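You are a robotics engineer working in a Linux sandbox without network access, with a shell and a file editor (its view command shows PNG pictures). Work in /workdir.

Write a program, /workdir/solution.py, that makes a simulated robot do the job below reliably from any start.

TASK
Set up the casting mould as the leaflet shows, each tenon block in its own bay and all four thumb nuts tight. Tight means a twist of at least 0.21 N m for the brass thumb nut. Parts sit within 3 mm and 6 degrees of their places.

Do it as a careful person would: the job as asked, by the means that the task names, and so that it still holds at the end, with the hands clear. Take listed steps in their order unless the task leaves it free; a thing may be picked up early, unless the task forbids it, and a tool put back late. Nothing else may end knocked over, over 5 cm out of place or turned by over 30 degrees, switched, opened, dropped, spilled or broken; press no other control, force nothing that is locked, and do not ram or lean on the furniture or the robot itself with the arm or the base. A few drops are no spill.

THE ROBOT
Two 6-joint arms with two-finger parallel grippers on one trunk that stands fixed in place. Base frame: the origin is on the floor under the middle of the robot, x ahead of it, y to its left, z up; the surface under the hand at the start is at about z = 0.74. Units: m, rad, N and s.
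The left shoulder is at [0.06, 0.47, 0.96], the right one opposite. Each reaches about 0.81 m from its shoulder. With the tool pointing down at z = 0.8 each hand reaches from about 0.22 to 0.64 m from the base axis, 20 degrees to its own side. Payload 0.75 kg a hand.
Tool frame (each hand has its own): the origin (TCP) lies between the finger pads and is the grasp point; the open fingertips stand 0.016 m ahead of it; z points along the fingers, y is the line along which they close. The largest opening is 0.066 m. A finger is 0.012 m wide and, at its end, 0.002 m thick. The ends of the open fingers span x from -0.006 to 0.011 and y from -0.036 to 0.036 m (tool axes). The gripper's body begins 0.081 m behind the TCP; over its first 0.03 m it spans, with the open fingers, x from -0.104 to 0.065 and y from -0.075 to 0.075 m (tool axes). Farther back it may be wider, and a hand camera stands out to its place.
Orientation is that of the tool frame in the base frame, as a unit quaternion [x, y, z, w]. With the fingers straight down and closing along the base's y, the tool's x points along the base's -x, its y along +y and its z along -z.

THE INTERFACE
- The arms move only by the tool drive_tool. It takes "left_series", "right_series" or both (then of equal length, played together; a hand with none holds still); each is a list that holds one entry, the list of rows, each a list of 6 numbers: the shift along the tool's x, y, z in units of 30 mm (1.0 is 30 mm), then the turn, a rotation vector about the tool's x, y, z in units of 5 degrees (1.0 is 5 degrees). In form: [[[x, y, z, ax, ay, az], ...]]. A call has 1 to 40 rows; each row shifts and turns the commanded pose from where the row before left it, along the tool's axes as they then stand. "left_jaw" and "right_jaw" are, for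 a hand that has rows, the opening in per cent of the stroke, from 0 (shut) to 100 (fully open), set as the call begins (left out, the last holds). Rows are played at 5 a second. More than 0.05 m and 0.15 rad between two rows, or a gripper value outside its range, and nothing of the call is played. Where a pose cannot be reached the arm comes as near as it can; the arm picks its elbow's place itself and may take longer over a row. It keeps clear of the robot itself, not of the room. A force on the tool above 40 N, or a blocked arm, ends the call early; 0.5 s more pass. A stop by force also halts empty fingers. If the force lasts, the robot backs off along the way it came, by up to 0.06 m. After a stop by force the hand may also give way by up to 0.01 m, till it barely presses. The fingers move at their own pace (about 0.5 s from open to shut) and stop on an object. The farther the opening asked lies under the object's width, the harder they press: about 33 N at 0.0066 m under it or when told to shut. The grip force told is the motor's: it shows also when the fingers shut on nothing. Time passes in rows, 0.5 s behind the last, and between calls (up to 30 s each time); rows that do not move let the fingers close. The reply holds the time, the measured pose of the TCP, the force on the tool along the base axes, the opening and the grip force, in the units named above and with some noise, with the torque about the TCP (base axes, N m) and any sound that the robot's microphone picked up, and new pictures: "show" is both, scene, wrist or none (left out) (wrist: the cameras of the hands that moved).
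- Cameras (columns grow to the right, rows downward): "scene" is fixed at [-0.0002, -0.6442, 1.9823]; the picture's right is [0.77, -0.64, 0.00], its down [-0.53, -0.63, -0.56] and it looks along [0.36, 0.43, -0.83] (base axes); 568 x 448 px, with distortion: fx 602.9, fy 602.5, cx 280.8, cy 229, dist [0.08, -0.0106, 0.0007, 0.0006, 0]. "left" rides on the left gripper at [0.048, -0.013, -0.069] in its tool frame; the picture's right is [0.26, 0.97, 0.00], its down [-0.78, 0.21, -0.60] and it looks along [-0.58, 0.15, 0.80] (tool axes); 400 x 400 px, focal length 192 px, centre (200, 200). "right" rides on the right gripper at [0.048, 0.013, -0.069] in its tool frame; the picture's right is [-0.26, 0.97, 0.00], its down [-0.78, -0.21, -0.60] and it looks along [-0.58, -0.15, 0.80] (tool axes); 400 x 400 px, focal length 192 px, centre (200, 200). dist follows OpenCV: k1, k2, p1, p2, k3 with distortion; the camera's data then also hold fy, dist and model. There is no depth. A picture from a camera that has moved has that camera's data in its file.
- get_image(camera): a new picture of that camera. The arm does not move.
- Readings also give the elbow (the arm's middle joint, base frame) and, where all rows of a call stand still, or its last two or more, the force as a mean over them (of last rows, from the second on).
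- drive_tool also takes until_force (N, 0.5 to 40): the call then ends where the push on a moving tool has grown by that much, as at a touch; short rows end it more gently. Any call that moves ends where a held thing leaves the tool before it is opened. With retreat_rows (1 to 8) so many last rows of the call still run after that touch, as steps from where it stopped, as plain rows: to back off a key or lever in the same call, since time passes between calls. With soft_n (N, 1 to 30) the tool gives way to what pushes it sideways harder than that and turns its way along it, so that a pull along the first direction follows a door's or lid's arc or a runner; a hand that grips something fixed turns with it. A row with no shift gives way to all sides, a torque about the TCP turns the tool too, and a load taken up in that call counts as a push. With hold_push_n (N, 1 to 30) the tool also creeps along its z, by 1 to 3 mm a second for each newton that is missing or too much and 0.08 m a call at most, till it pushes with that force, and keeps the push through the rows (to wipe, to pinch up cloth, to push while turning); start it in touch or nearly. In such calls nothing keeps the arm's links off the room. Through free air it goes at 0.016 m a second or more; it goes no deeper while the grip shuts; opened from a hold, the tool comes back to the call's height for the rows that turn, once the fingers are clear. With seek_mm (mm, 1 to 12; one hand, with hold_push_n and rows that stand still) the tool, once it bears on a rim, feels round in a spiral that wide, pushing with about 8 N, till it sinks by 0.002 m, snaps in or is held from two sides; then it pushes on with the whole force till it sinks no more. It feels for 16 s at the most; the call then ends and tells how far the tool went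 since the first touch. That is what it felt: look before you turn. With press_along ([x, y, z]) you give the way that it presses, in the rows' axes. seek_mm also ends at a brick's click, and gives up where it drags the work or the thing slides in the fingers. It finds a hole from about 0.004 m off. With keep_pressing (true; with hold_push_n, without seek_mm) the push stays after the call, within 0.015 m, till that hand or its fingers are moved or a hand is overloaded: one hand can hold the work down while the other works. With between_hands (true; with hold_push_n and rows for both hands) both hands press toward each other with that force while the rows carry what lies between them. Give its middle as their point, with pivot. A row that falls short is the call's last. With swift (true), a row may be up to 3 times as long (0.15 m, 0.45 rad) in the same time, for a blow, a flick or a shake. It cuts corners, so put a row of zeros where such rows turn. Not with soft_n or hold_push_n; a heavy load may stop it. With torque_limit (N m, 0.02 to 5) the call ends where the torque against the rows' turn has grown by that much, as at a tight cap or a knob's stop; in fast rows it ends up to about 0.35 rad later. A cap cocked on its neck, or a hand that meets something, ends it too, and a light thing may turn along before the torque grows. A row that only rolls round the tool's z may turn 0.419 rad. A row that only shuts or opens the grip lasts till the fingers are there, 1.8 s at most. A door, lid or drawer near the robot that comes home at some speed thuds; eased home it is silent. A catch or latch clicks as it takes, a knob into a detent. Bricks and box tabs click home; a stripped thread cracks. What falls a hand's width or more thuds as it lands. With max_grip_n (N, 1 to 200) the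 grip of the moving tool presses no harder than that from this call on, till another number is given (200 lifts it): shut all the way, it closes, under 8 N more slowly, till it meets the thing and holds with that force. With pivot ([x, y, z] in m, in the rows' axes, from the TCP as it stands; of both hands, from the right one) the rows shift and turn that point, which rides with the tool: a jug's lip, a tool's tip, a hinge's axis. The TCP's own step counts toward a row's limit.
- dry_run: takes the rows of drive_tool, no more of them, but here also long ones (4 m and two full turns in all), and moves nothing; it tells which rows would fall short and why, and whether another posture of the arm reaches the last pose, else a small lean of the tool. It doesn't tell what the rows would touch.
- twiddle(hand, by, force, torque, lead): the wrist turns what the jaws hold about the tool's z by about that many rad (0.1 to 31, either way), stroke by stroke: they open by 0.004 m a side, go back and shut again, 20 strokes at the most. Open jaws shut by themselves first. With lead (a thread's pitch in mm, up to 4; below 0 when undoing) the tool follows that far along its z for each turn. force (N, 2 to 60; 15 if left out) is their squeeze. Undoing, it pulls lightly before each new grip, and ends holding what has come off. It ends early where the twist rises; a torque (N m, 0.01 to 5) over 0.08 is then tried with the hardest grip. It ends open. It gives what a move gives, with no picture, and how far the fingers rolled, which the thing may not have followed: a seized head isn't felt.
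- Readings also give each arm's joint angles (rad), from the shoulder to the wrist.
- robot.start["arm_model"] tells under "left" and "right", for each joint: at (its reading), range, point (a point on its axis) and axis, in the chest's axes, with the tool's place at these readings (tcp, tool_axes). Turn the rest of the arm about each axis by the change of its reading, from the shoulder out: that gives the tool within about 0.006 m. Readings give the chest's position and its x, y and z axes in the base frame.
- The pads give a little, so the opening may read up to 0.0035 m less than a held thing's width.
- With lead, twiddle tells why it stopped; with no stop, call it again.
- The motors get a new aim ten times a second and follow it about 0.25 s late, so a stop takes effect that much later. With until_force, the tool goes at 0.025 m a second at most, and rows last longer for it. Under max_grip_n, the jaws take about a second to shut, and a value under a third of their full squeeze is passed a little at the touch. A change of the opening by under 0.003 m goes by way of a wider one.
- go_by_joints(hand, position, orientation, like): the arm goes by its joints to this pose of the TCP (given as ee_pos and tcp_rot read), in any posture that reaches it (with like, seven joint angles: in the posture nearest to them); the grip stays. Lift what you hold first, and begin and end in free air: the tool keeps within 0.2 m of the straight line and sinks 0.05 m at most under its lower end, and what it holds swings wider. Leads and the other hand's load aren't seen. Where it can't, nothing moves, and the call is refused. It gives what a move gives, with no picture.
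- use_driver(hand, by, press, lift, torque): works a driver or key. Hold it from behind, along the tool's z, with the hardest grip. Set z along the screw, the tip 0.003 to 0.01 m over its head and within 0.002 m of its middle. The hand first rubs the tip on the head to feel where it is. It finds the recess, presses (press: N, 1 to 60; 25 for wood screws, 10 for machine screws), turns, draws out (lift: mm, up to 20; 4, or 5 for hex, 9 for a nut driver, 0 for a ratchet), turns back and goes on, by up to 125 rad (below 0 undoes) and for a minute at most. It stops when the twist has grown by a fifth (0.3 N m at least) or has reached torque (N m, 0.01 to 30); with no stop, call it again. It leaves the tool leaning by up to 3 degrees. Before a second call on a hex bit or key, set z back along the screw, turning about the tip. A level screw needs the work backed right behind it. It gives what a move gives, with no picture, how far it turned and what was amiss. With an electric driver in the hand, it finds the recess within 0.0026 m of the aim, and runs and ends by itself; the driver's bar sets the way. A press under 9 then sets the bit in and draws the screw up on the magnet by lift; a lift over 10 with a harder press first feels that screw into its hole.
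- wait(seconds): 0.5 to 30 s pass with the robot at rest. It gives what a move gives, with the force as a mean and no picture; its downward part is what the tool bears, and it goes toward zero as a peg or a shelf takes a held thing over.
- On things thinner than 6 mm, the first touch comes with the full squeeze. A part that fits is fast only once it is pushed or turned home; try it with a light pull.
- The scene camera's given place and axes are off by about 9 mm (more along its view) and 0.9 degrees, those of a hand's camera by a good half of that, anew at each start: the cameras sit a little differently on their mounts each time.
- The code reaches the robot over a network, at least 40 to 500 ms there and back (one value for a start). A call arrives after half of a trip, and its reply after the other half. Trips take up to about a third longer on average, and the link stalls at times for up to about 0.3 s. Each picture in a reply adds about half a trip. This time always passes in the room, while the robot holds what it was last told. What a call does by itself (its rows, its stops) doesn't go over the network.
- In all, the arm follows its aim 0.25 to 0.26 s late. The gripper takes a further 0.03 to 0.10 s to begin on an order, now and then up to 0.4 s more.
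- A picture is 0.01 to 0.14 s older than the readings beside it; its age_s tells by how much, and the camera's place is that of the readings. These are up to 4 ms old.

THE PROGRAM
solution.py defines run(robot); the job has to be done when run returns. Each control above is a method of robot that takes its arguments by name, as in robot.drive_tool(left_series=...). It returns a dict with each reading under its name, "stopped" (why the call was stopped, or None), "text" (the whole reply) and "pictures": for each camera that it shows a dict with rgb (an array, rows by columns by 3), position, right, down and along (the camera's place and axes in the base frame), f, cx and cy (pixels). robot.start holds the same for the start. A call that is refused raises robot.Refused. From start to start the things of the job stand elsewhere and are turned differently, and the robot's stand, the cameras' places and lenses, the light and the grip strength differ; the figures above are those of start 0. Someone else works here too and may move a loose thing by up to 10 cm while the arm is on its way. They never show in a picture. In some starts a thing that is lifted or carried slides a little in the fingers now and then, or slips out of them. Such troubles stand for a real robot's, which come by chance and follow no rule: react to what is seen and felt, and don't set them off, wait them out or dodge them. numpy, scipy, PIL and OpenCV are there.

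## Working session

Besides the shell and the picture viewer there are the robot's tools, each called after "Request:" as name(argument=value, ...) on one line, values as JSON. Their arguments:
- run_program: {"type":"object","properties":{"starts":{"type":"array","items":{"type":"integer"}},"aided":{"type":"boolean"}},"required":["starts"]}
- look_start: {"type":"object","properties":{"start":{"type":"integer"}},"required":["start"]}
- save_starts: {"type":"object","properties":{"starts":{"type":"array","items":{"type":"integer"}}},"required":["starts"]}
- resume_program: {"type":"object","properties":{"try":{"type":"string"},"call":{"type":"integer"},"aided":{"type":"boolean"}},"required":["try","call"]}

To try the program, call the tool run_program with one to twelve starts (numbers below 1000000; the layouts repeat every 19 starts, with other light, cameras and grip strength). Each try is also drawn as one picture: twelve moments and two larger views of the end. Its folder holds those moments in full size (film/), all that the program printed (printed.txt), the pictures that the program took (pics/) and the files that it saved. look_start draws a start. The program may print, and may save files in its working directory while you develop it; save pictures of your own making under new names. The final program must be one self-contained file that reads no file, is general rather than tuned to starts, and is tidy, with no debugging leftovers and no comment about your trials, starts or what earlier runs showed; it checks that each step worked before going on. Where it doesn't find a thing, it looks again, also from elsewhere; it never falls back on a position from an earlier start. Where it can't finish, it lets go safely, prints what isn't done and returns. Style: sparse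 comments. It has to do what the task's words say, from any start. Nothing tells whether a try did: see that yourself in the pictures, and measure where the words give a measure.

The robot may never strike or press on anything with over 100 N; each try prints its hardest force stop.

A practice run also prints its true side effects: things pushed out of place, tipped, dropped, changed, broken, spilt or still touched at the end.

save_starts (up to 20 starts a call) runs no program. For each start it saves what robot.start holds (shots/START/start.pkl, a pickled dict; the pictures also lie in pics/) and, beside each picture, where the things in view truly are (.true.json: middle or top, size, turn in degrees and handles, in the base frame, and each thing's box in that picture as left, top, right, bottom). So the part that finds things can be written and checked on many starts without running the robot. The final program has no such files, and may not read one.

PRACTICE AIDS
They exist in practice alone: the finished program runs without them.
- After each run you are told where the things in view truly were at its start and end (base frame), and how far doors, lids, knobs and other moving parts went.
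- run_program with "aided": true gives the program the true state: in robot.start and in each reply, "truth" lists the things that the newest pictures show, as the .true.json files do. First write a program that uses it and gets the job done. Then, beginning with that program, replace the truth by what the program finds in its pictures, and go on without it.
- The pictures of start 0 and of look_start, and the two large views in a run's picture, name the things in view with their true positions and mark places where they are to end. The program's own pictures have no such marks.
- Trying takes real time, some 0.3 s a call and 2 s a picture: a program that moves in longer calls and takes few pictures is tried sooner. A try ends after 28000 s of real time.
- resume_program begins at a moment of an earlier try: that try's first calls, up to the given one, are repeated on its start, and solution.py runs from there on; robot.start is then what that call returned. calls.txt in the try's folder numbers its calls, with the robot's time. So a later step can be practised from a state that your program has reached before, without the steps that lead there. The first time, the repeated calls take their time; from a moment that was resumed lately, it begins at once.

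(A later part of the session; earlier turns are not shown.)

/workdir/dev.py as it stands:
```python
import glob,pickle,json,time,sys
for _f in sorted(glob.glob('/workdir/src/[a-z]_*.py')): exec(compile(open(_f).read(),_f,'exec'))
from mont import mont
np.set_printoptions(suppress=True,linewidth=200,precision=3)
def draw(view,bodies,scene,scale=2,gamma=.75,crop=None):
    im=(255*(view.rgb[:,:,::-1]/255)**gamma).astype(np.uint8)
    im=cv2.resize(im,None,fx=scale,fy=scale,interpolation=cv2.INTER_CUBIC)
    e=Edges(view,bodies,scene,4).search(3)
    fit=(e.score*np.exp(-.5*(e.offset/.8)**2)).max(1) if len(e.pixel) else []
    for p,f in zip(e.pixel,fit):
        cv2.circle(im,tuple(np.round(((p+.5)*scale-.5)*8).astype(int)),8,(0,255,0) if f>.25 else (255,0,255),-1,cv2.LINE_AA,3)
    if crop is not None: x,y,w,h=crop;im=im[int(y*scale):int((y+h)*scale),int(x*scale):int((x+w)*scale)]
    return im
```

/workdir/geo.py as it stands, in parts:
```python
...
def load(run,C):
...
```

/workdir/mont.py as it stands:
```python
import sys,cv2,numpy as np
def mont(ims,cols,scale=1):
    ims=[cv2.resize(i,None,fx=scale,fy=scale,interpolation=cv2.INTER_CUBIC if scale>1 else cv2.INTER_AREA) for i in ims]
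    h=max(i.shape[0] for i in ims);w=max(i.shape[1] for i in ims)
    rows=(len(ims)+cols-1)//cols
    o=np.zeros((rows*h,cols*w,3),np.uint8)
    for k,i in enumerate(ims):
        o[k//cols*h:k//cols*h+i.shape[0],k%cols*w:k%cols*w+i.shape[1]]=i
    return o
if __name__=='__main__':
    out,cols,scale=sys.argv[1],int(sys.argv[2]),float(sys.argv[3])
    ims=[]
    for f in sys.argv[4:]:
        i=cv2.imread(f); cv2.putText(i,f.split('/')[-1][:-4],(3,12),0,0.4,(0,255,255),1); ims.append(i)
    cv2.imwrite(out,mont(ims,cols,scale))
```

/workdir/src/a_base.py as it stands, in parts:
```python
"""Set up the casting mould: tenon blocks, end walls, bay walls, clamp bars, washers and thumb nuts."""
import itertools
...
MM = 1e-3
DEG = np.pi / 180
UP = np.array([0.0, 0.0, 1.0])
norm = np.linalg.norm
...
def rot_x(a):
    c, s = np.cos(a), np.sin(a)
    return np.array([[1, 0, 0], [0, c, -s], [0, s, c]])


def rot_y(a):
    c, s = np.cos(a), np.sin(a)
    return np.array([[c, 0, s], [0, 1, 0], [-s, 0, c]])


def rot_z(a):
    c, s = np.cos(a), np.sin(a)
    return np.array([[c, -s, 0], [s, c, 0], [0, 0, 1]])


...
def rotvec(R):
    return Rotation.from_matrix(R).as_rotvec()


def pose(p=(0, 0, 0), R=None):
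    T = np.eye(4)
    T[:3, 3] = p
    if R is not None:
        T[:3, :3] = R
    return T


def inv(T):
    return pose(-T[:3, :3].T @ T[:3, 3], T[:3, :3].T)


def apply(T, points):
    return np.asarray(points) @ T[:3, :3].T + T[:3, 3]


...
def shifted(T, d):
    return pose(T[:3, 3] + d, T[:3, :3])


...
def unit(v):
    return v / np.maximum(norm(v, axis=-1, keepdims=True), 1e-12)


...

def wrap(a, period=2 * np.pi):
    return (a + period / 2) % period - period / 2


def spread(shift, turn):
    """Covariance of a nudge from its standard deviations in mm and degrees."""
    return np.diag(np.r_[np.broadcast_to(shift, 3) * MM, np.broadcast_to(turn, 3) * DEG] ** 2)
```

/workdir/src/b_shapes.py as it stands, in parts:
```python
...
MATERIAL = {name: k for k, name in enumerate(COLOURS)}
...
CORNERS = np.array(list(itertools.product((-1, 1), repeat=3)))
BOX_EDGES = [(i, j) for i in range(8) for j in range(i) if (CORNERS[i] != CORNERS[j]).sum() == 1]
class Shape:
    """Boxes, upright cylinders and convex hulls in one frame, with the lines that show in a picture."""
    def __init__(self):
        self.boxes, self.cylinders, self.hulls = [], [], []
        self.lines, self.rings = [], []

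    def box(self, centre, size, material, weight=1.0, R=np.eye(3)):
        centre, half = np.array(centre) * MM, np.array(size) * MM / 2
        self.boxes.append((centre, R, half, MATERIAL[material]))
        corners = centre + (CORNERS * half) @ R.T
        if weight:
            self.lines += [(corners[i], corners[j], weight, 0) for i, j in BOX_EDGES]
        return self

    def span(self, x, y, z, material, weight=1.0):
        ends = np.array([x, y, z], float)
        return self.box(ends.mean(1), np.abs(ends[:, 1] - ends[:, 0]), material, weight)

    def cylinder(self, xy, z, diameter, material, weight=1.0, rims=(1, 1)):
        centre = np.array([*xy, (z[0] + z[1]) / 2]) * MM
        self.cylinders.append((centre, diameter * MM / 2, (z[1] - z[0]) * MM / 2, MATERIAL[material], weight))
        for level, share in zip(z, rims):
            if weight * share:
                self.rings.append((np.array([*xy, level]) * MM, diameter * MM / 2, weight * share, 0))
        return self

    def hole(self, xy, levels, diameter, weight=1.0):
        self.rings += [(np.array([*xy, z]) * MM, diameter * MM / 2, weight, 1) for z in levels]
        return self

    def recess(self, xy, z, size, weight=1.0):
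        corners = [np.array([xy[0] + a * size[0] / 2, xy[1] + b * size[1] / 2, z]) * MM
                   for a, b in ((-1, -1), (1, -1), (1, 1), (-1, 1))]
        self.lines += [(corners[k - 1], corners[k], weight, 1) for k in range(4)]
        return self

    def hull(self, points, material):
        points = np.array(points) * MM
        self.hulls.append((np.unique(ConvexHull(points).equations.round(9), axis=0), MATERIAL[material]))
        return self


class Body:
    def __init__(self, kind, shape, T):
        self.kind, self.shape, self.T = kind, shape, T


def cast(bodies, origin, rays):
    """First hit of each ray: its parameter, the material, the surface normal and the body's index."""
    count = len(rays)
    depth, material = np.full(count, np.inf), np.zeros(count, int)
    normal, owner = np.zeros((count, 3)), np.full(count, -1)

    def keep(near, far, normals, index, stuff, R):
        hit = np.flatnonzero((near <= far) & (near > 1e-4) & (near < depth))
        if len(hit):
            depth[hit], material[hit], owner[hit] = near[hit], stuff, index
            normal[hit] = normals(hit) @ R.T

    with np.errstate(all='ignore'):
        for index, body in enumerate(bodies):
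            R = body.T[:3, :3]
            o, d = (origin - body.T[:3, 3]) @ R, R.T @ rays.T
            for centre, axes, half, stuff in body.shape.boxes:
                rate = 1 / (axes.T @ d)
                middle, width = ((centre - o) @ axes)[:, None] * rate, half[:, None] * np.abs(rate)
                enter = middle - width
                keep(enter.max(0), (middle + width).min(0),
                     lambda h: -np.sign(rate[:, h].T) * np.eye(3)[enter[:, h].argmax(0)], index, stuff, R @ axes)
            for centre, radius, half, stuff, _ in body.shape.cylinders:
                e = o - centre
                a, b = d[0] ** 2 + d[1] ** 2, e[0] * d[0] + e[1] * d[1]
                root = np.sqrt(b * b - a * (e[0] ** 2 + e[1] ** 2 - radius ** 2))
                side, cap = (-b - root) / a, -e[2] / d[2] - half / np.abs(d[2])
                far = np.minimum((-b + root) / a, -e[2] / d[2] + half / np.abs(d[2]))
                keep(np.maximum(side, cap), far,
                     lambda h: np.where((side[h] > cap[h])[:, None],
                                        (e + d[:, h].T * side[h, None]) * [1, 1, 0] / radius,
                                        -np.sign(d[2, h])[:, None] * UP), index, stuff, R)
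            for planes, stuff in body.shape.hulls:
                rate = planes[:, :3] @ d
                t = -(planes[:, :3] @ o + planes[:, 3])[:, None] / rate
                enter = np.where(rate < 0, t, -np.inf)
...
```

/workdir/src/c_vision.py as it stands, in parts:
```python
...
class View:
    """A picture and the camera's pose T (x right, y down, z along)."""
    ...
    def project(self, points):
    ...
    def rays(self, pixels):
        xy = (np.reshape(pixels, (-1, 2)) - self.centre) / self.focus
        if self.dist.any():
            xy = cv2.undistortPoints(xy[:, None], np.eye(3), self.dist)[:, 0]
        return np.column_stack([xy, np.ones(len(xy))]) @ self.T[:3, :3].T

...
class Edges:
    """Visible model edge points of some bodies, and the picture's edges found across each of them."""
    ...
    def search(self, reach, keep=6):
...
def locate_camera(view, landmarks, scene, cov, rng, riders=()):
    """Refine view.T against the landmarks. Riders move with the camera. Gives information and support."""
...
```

View /workdir/tmp/a.png

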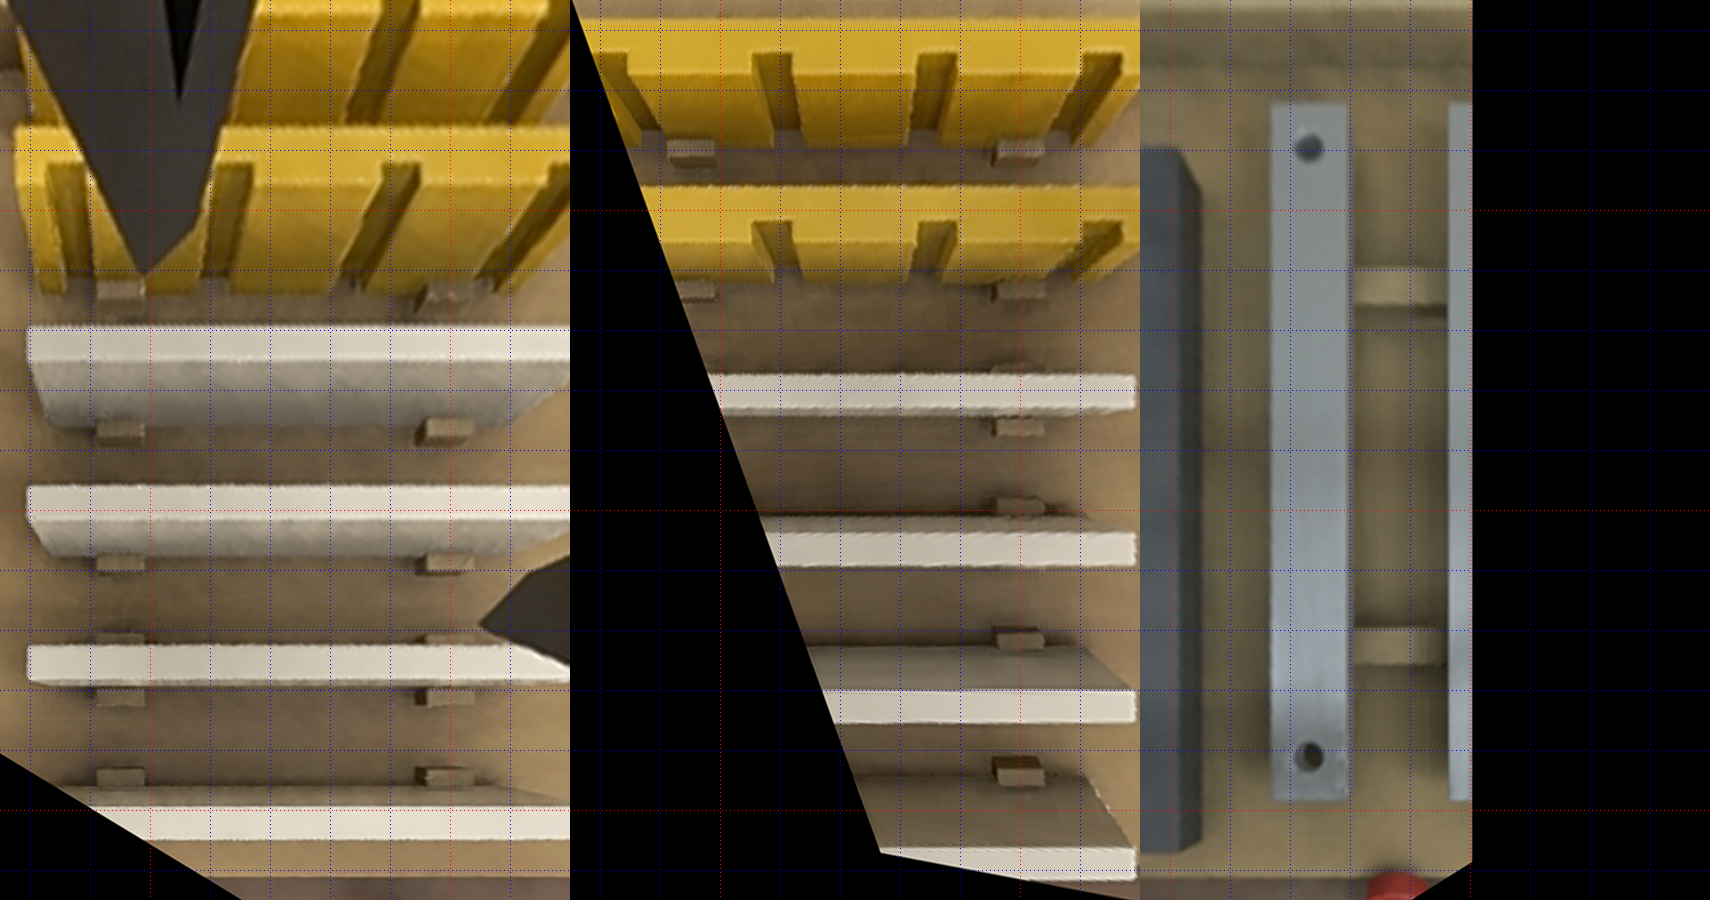

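```bash
cd /workdir && export OPENBLAS_NUM_THREADS=1 && python3 - <<'E'
s=open('src/b_shapes.py').read()
s=s.replace('''        self.lines, self.rings = [], []

    def box(self, centre, size, material, weight=1.0, R=np.eye(3)):
        centre, half = np.array(centre) * MM, np.array(size) * MM / 2
        self.boxes.append((centre, R, half, MATERIAL[material]))
        corners = centre + (CORNERS * half) @ R.T
''','''        self.lines, self.rings = [], []
        self.low, self.high = np.full(3, np.inf), np.full(3, -np.inf)

    def grow(self, points):
        self.low, self.high = np.minimum(self.low, points.min(0)), np.maximum(self.high, points.max(0))

    def box(self, centre, size, material, weight=1.0, R=np.eye(3)):
        centre, half = np.array(centre) * MM, np.array(size) * MM / 2
        self.boxes.append((centre, R, half, MATERIAL[material]))
        corners = centre + (CORNERS * half) @ R.T
        self.grow(corners)
''')
s=s.replace('''        for level, share in zip(z, rims):''','''        self.grow(centre + CORNERS * [diameter, diameter, z[1] - z[0]] * MM / 2)
        for level, share in zip(z, rims):''')
s=s.replace('''        points = np.array(points) * MM
        self.hulls''','''        points = np.array(points) * MM
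        self.grow(points)
        self.hulls''')
a=s.index('class Body:')
s=s[:a]+'''class Body:
    def __init__(self, shape, T=None):
        self.shape, self.T = shape, np.eye(4) if T is None else T


def cast(bodies, origin, rays):
    """First hit of each ray: its parameter, the material, the surface normal and the body's index."""
    count = len(rays)
    depth, material = np.full(count, np.inf), np.zeros(count, int)
    normal, owner = np.zeros((count, 3)), np.full(count, -1)

    def slab(o, d, half):
        middle, width = -o[:, None] / d, half[:, None] / np.abs(d)
        return middle - width, (middle + width).min(0)

    def keep(near, far, normals, stuff, axes):
        hit = np.flatnonzero((near <= far) & (near > 1e-4) & (near < depth[some]))
        if len(hit):
            ray = some[hit]
            depth[ray], material[ray], owner[ray], normal[ray] = near[hit], stuff, index, normals(hit) @ axes.T

    with np.errstate(all='ignore'):
        for index, body in enumerate(bodies):
            R, shape = body.T[:3, :3], body.shape
            o, d = (origin - body.T[:3, 3]) @ R, R.T @ rays.T + 1e-12
            enter, far = slab(o - (shape.low + shape.high) / 2, d, (shape.high - shape.low) / 2 + 1e-5)
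            some = np.flatnonzero((enter.max(0) <= far) & (far > 0))
            if not len(some):
                continue
            d = d[:, some]
            for centre, axes, half, stuff in shape.boxes:
                way = axes.T @ d
                enter, far = slab((o - centre) @ axes, way, half)
                keep(enter.max(0), far, lambda h: -np.sign(way[:, h].T) * np.eye(3)[enter[:, h].argmax(0)],
                     stuff, R @ axes)
            for centre, radius, half, stuff, _ in shape.cylinders:
                e = o - centre
                a, b = d[0] ** 2 + d[1] ** 2, e[0] * d[0] + e[1] * d[1]
                root = np.sqrt(b * b - a * (e[0] ** 2 + e[1] ** 2 - radius ** 2))
                side, cap = (-b - root) / a, -e[2] / d[2] - half / np.abs(d[2])
                far = np.minimum((-b + root) / a, -e[2] / d[2] + half / np.abs(d[2]))
                keep(np.maximum(side, cap), far,
                     lambda h: np.where((side[h] > cap[h])[:, None],
                                        (e + d[:, h].T * side[h, None]) * [1, 1, 0] / radius,
                                        -np.sign(d[2, h])[:, None] * UP), stuff, R)
            for planes, stuff in shape.hulls:
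                rate = planes[:, :3] @ d
                t = -(planes[:, :3] @ o + planes[:, 3])[:, None] / rate
                enter = np.where(rate < 0, t, -np.inf)
                keep(enter.max(0), np.where(rate > 0, t, np.inf).min(0),
                     lambda h: planes[enter[:, h].argmax(0), :3], stuff, R)
    return depth, material, normal, owner


def outside(excess):
    """Signed distance from a solid, given how far a point lies beyond its half sizes."""
    return norm(excess.clip(0), axis=-1) + excess.max(-1).clip(max=0)


def clearance(points, bodies, most=0.03):
    """Least signed distance between the points and the bodies, up to `most`."""
    points = points.reshape(-1, 3)
    for body in bodies:
        shape = body.shape
        local = apply(inv(body.T), points)
        local = local[((local > shape.low - max(most, 0)) & (local < shape.high + max(most, 0))).all(1)]
        if len(local):
            for centre, axes, half, _ in shape.boxes:
                most = min(most, outside(np.abs((local - centre) @ axes) - half).min())
            for centre, radius, half, _, _ in shape.cylinders:
                e = local - centre
                most = min(most, outside(np.column_stack([np.hypot(e[:, 0], e[:, 1]) - radius,
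                                                          np.abs(e[:, 2]) - half])).min())
    return most


def level_under(point, bodies):
    """Height of the first surface below a point."""
    return point[2] - cast(bodies, point, -UP[None])[0][0]


'''
open('src/b_shapes.py','w').write(s)
s=open('src/a_base.py').read()
s=s.replace('''def wrap(''','''def tilt_of(T):
    return np.arccos(np.clip(T[2, 2], -1, 1))


def wrap(''')
open('src/a_base.py','w').write(s)
E
cat > src/d_parts.py <<'E'
# ---------------------------------------------------------------- the mould and its parts
# The working frame has its origin on the tray under the middle of the base plate, with the plate's axes.

TABLE_Z, TRAY_HEIGHT = -12 * MM, 0.752
PLATE_TOP, RECESS_FLOOR, WALL_TOP, STUD_TOP = 22, 18, 64, 100
STUDS = [(x, y) for x in (96, -96) for y in (42, -42)]
SLOTS = (69, 23, -23, -69)
RACK_Y, BAY_RACK, END_RACK, BAR_RACK = 255, (-98, -53, -8, 37), (86, 133), (-149, -205)


def furniture():
    plate = Shape().span((-112, 112), (-108, 108), (0, PLATE_TOP), 'plate')
    for y in (-83, 83):
        plate.recess((0, y), PLATE_TOP, (167.2, 17.2))
    for x in (-46, 0, 46):
        plate.recess((x, 47), PLATE_TOP, (34, 47))
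    studs = [Shape().cylinder(xy, (PLATE_TOP, PLATE_TOP + 4), 15.5, 'steel', 0.4)
             .cylinder(xy, (PLATE_TOP, 76), 7.4, 'shank', 1, (0, 1))
             .cylinder(xy, (76, STUD_TOP - 0.5), 7.4, 'steel', 1, (0, 1)) for xy in STUDS]
    tray = Shape().span((-125, 165.3), (-380, 380), (-12, 0), 'tray')
    tray.span((156.7, 165.3), (-380, 380), (0, 20.2), 'tray')
    clips, rails = Shape(), Shape()
    for x, thickness in [(x, 10) for x in BAY_RACK] + [(x, 16) for x in END_RACK]:
        for side, along in itertools.product((-1, 1), (-55, 55)):
            clips.box((x + side * (thickness / 2 + 3.5), RACK_Y + along, 5), (5, 16, 10), 'tray', 0)
    for x in (-45, 75):
        rails.span((x - 6, x + 6), (-222, -132), (0, 10), 'tray', 0)
    slope, foot = np.array([137, 0, 233.6]), np.array([199.3, -40, -7])
    lean = rot_y(np.arctan2(slope[0], slope[2]))
    leaflet = Shape().box(foot + slope / 2 + lean[:, 0], (2, 422, norm(slope)), 'paper', 0.5, lean)
    leaflet.box(foot + slope / 2 + 15 * lean[:, 0], (26, 400, norm(slope) - 20), 'paper', 0, lean)
    leaflet.span((205, 380), (-251, 171), (-12, -8), 'paper', 0)
    table = Shape().span((-420, 400), (-740, 600), (-60, -12), 'table', 0)
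    return [Body(shape) for shape in [table, tray, plate, leaflet, clips, rails] + studs]


FURNITURE = furniture()
TABLE, TRAY, PLATE, LEAFLET, CLIPS, RAILS, *STUD_BODIES = FURNITURE
LANDMARKS = [TRAY, PLATE, LEAFLET] + STUD_BODIES


class Kind:
    """A sort of part. Its x is the long side and its z points up in the mould; sizes are in mm."""

    def __init__(self, name, hue, count, size, shape, turns, is_round=False):
        self.name, self.hue, self.count, self.shape, self.is_round = name, hue, count, shape, is_round
        self.half = np.array(size) * MM / 2
        self.turns = [pose(R=R) for R in turns]
        self.skin, self.normals, self.areas = self.round_skin() if is_round else self.box_skin()
        if is_round:
            self.rim = np.array([self.half * (np.cos(a), np.sin(a), z)
                                 for a in np.arange(0, 360, 15) * DEG for z in (-1, 1)])
        else:
            self.rim = self.half * np.vstack([np.linspace(CORNERS[i], CORNERS[j], 3 + 20 * (i ^ j == 4))
                                              for i, j in BOX_EDGES])

    def box_skin(self):
        counts = np.round(self.half / (3 * MM)).astype(int).clip(3, 14)
        ticks = [(np.arange(n) + 0.5) / n * 2 - 1 for n in counts]
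        rows = []
        for axis, side in itertools.product(range(3), (-1, 1)):
            grid = list(itertools.product(*[[side] if k == axis else ticks[k] for k in range(3)]))
            area = 4 * self.half.prod() / self.half[axis] / len(grid)
            rows += [(self.half * g, side * np.eye(3)[axis], area) for g in grid]
        return [np.array(column) for column in zip(*rows)]

    def round_skin(self):
        radius, _, half = self.half
        rows = []
        for a, side in itertools.product(np.arange(16) * np.pi / 8, (-1, 1)):
            out = np.array([np.cos(a), np.sin(a), 0])
            rows.append((radius * out + side * half / 2 * UP, out, np.pi * radius * half / 8))
            rows += [(r * radius * out + side * half * UP, side * UP, np.pi * radius ** 2 * r / 24) for r in (0.55, 0.87)]
        return [np.array(column) for column in zip(*rows)]

    def upright(self, T):
        """The equivalent pose whose z points most nearly up."""
        return max((T @ turn for turn in self.turns), key=lambda U: U[2, 2] + 1e-6 * np.trace(U[:3, :3].T @ T[:3, :3]))

    def nearest(self, T, to):
        """The equivalent pose that is turned least from another."""
        T = max((T @ turn for turn in self.turns), key=lambda U: (U[:3, :3] * to[:3, :3]).sum(0)[2 * self.is_round:].sum())
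        if self.is_round:
            between = T[:3, :3].T @ to[:3, :3]
            T = T @ pose(R=rot_z(np.arctan2(between[1, 0] - between[0, 1], between[0, 0] + between[1, 1])))
        return T

    def depth(self, R):
        """How far the part reaches below its middle."""
        return -(R[..., 2, :] @ self.rim.T).min(-1)


def kinds():
    flips = [np.eye(3), rot_x(np.pi), rot_y(np.pi), rot_z(np.pi)]
    rolls = flips + [rot_x(np.pi / 2) @ R for R in flips]
    blocks = [Kind(f'{colour} tenon block', colour, 1, (45, 32, 32), Shape().box((0, 0, 0), (45, 32, 32), colour), rolls)
              for colour in ('red', 'green', 'blue')]
    end = Shape().span((-83, 83), (-8, 1.6), (-23, 23), 'yellow')
    cuts = [83] + [x + side * 5.5 for x in SLOTS for side in (1, -1)] + [-83]
    for ends in zip(cuts[::2], cuts[1::2]):
        end.span(ends, (1.6, 8), (-23, 23), 'yellow')
    bar = Shape().box((0, 0, 0), (220, 24, 12), 'alu').hole((96, 0), (-6, 6), 8.8).hole((-96, 0), (-6, 6), 8.8)
    washer = Shape().cylinder((0, 0), (-4.5, 4.5), 22, 'red').hole((0, 0), (-4.5, 4.5), 9)
    nut = Shape().cylinder((0, 0), (-8, 8), 30, 'brass').hole((0, 0), (-8, 8), 8.5)
    return blocks + [
        Kind('end wall', 'gold', 2, (166, 16, 46), end, flips[::2]),
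        Kind('bay wall', 'pale', 4, (161, 10, 42), Shape().box((0, 0, 0), (161, 10, 42), 'white'), flips),
        Kind('clamp bar', 'pale', 2, (220, 24, 12), bar, flips),
        Kind('washer', 'red', 4, (22, 22, 9), washer, flips[:2], True),
        Kind('thumb nut', 'gold', 4, (30, 30, 16), nut, flips[:2], True)]


KINDS = kinds()
*BLOCKS, END_WALL, BAY_WALL, BAR, WASHER, NUT = KINDS


class Part(Body):
    def __init__(self, kind, T):
        super().__init__(kind.shape, T)
        self.kind, self.views, self.seat = kind, [], None


def placed(x, y, z, yaw=0):
    return pose(np.array([x, y, z]) * MM, rot_z(yaw * DEG))


class Seat:
    """A part's place in the mould. `entry` is how far above it the part first meets its hole, slot or stud."""

    def __init__(self, kind, T, entry):
        self.kind, self.T, self.entry, self.part = kind, T, entry * MM, None

    def __str__(self):
        return '{} at ({:.0f}, {:.0f}) mm on the plate'.format(self.kind.name, *self.T[:2, 3] / MM)


def leaflet_steps():
    sunk = PLATE_TOP - RECESS_FLOOR
    return [
        [Seat(kind, placed(x, 47, RECESS_FLOOR + 16, 90), sunk) for kind, x in zip(BLOCKS[::-1], (46, 0, -46))],
        [Seat(END_WALL, placed(0, y, RECESS_FLOOR + 23, yaw), sunk) for y, yaw in ((-83, 0), (83, 180))],
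        [Seat(BAY_WALL, placed(x, 0, PLATE_TOP + 21, 90), WALL_TOP - PLATE_TOP) for x in SLOTS],
        [Seat(BAR, placed(0, y, WALL_TOP + 6), STUD_TOP - WALL_TOP) for y in (42, -42)],
        [Seat(WASHER, placed(x, y, WALL_TOP + 16.5), STUD_TOP - WALL_TOP - 12) for x, y in STUDS],
        [Seat(NUT, placed(x, y, WALL_TOP + 29), STUD_TOP - WALL_TOP - 21) for x, y in STUDS]]


RACKED = ([(BAY_WALL, placed(x, RACK_Y, 21, 90)) for x in BAY_RACK]
          + [(END_WALL, placed(x, RACK_Y, 23, 90)) for x in END_RACK]
          + [(BAR, placed(15, y, 16)) for y in BAR_RACK])


def finger_sections(opening):
    """Cross-sections of the finger on the +y side, from its tip back: z, half width, inner y, outer y (mm)."""
    return np.array([(16, 4.8, 0, 2), (-26, 16, 2, 21), (-48, 28, 4, 26), (-81, 22, 6, 26)]) + [0, 0, opening / 2, opening / 2]


def hand_points(opening):
    """Points all over the hand, in the tool frame, for an opening in mm."""
    sections, points = finger_sections(opening), []
    for z in np.r_[16:-10:-2.5, -10:-82:-6]:
        half, inner, outer = (np.interp(-z, -sections[:, 0], column) for column in sections.T[1:])
        across = np.linspace(-half, half, 5)
        ring = [(x, y) for x in across for y in (inner, outer)] + [(x, (inner + outer) / 2) for x in (-half, half)]
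        points += [(2.5 + x, side * y, z) for x, y in ring for side in (-1, 1)]
    for x, y, z, pitch in (((-20, 25), (-76, 76), (-111, -81), 11), ((25, 66), (-24, 24), (-91, -69), 7),
                           ((-106, -55), (-30, 30), (-150, -97), 17), ((-55, 36), (-36, 36), (-240, -111), 24)):
        ticks = [np.linspace(*ends, int((ends[1] - ends[0]) / pitch) + 2) for ends in (x, y, z)]
        points += [p for p in itertools.product(*ticks) if p[0] in x or p[1] in y or p[2] in z]
    return np.array(points) * MM


def fingers(opening):
    """The fingers as they hide things from the hand's camera."""
    shape, sections = Shape(), finger_sections(opening)
    for side, k in itertools.product((-1, 1), range(3)):
        shape.hull([(2.5 + x, side * y, z) for z, half, inner, outer in sections[k:k + 2]
                    for x in (-half, half) for y in (inner - 0.3, outer)], 'black')
    return shape


E
sed -i 's/^class Body:/class Body:/' src/b_shapes.py
cat > tmp/c1.py <<'E'
import sys;sys.path.insert(0,'/workdir')
from dev import *
print(len(hand_points(40)),[len(k.skin) for k in KINDS],[len(k.rim) for k in KINDS])
import collections
D=pickle.load(open('tmp/kin.pkl','rb'));S=collections.defaultdict(list)
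CC={k:(.495,.022) for k in(0,1,3,8,16)};CC.update({k:(.495,.122) for k in(2,5,15)});CC.update({k:(.545,.022) for k in(4,7,9,11,14,17,18)});CC.update({k:(.495,.072) for k in(6,10,12,13)})
NAME={'red tenon block':BLOCKS[0],'green tenon block':BLOCKS[1],'blue tenon block':BLOCKS[2],'yellow end wall':END_WALL,'white bay wall':BAY_WALL,'aluminium clamp bar':BAR,'thick red washer':WASHER,'brass thumb nut':NUT}
def truth(k):
    out=[]
    for t in json.load(open(f'shots/{k}/pics/000_scene.true.json'))['things']:
        kind=NAME[t['name']];p=Part(kind,pose(np.array(t['centre'])-[*CC[k],.752],rot_z((t['yaw']+(90 if kind is BAR else 180 if kind is END_WALL else 0))*DEG)));p.tilt=t['tilt'];out.append(p)
    return out
if __name__=='__main__':
  V=[];rng=np.random.default_rng(0)
  for k in range(19):
    o=pickle.load(open(f'shots/{k}/start.pkl','rb'))
    for n in('scene','left','right'):
        v=View(o['pictures'][n]);v.T=shifted(v.T,-np.array([*CC[k],.752]));v.hand=[]
        if n!='scene': v.hand=[Body(fingers(66),shifted(pose(o[n+'_ee_pos'],Rotation.from_quat(o[n+'_tcp_rot']).as_matrix()),-np.array([*CC[k],.752])))]
        t=time.time();info,fit=locate_camera(v,LANDMARKS,FURNITURE+v.hand,spread(10,1) if n=='scene' else spread(10,2.5),rng,v.hand);v.k=k;v.n=n;v.fit=fit;V.append(v)
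        e=Edges(v,[LEAFLET],FURNITURE+v.hand).search(3)
        print('%.2f/%.2f'%(fit,np.mean((e.score*np.exp(-.5*(e.offset/.8)**2)).max(1)) if len(e.point) else -1),end=' ')
    print(k,end=' | ')
  pickle.dump([(v.k,v.n,v.T,[h.T for h in v.hand],v.fit) for v in V],open('tmp/startviews.pkl','wb'))
E
python3 tmp/c1.py
```

```text
1226 [210, 210, 210, 356, 322, 220, 96, 96] [116, 116, 116, 116, 116, 116, 48, 48]
0.33/0.17 0.44/0.14 0.42/0.16 0 | 0.33/0.19 0.50/0.29 0.50/0.19 1 | 0.37/0.13 0.51/0.27 0.43/0.12 2 | 0.47/0.33 0.51/0.42 0.45/0.43 3 | 0.45/0.14 0.36/0.18 0.47/0.10 4 | 0.34/0.15 0.50/0.10 0.46/0.00 5 | 0.32/0.13 0.48/0.24 0.52/0.09 6 | 0.46/0.16 0.48/0.26 0.53/0.22 7 | 0.33/0.12 0.50/0.25 0.42/0.04 8 | 0.37/0.12 0.52/0.14 0.47/0.06 9 | 0.36/0.13 0.50/0.25 0.43/0.03 10 | 0.41/0.12 0.52/0.20 0.45/0.08 11 | 0.44/0.15 0.52/0.13 0.43/0.17 12 | 0.35/0.08 0.50/0.26 0.48/0.09 13 | 0.35/0.23 0.51/0.02 0.46/0.12 14 | 0.41/0.18 0.48/0.16 0.43/0.09 15 | 0.38/0.28 0.51/0.40 0.42/0.38 16 | 0.46/0.24 0.49/0.23 0.46/0.37 17 | 0.34/0.15 0.46/0.34 0.49/0.13 18 | 
```

```bash
cd /workdir && export OPENBLAS_NUM_THREADS=1 && sed -i 's/^LANDMARKS = \[TRAY, PLATE, LEAFLET\]/LANDMARKS = [TRAY, PLATE]/' src/d_parts.py && python3 tmp/c1.py >/dev/null && cat > tmp/c2.py <<'E'
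import sys;sys.path.insert(0,'/workdir');sys.path.insert(0,'/workdir/tmp')
from c1 import *
def startviews():
    V=[]
    for k,n,T,H,fit in pickle.load(open('tmp/startviews.pkl','rb')):
        v=View(pickle.load(open(f'shots/{k}/start.pkl','rb'))['pictures'][n]);v.T=T;v.hand=[Body(fingers(66),h) for h in H];v.k=k;v.n=n;v.fit=fit;V.append(v)
    return V
if __name__=='__main__':
    V=startviews();rng=np.random.default_rng(0)
    for v in V:
        if v.n!='right':continue
        L=Body(LEAFLET.shape);T=v.T.copy();info,fit=locate_camera(v,[L],[L,TRAY,TABLE]+v.hand,spread((10,10,2),(.1,.1,2)),rng);M=T@inv(v.T);v.T=T
        print(v.k,'%.2f'%fit,(apply(M,[.2,-.04,0])-[.2,-.04,0])*1e3,rotvec(M[:3,:3])/DEG,end=';')
    cv2.imwrite('tmp/a.png',mont([draw(v,LANDMARKS+[LEAFLET],FURNITURE+v.hand,1.25) for v in V if v.k in(5,10,14) and v.n!='scene'],3))
E
python3 tmp/c2.py
```

```text
1226 [210, 210, 210, 356, 322, 220, 96, 96] [116, 116, 116, 116, 116, 116, 48, 48]
0 0.22 [-9.914 36.915  0.186] [ 0.015 -0.003  3.204];1 0.13 [-0.687 -1.925  0.232] [-0.002 -0.004 -0.156];2 0.25 [-15.243  45.542  -0.052] [0.014 0.002 4.135];3 0.42 [ 1.012  0.514 -0.349] [ 0.003  0.006 -0.103];4 0.09 [-2.637  3.497 -0.487] [0.    0.012 0.306];5 0.00 [ 0. -0. -0.] [0. 0. 0.];6 0.09 [  5.695 -14.02    0.181] [-0.002 -0.004 -1.465];7 0.39 [-5.717 49.651  0.586] [ 0.02  -0.014  4.099];8 0.09 [6.849 5.287 0.621] [ 0.003 -0.016  0.413];9 0.07 [-2.971  3.719 -0.451] [-0.001  0.01   0.418];10 0.04 [2.323 3.172 0.212] [ 0.001 -0.005  0.262];11 0.05 [ 2.842 -4.008  0.412] [ 0.002 -0.009 -0.416];12 0.00 [  4.066 -47.809  -0.261] [-0.026  0.007 -3.609];13 0.50 [-7.671 23.525 -0.467] [0.012 0.01  1.851];14 0.50 [ 0.755 -9.074 -0.366] [-0.003  0.008 -0.753];15 0.39 [-1.84  22.864  0.382] [ 0.032 -0.007  1.1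  ];16 0.42 [ 1.928  2.339 -0.055] [ 0.004 -0.    -0.059];17 0.00 [-0.  0.  0.] [0. 0. 0.];18 0.39 [-4.923 -6.317 -0.972] [-0.014  0.022 -0.098];
```

View /workdir/tmp/a.png

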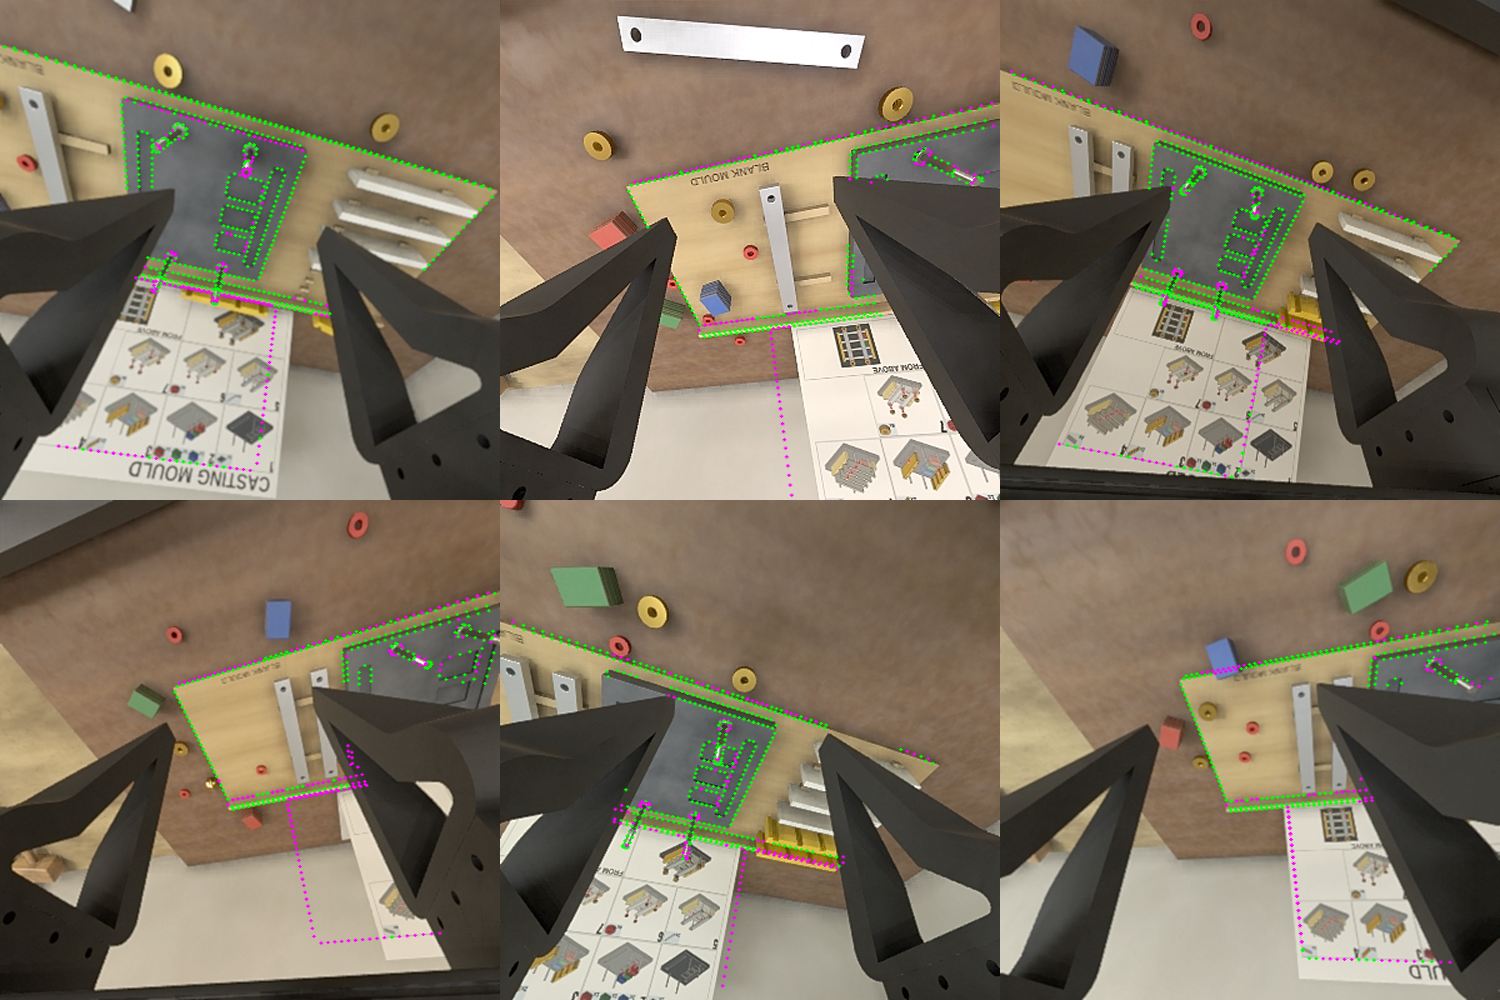

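```bash
cd /workdir && export OPENBLAS_NUM_THREADS=1 && cat > tmp/c3.py <<'E'
import sys;sys.path.insert(0,'/workdir');sys.path.insert(0,'/workdir/tmp')
from c2 import *
V=[v for v in startviews() if v.n=='scene'];ims=[]
s=unit(np.array([137,0,233.6]))
for v in V:
    h,y=np.meshgrid(np.arange(330,-50,-1.6),np.arange(400,-330,-1.6),indexing='ij')
    P=(np.array([199.3,0,-7])+h[...,None]*s+y[...,None]*[0,1,0])*MM;px=v.project(P).astype(np.float32)
    im=cv2.remap(v.rgb[:,:,::-1].astype(np.uint8),px[...,0],px[...,1],cv2.INTER_CUBIC)
    for g in(171,-251): im[::3,int((400-g)/1.6)]=(0,0,255)
    for g in(0,271): im[int((330-g)/1.6),::3]=(0,0,255)
    cv2.putText(im,str(v.k),(3,20),0,.7,(255,0,0),2);ims.append(im)
cv2.imwrite('tmp/a.png',mont(ims,4))
E
python3 tmp/c3.py
```

```text
1226 [210, 210, 210, 356, 322, 220, 96, 96] [116, 116, 116, 116, 116, 116, 48, 48]
```

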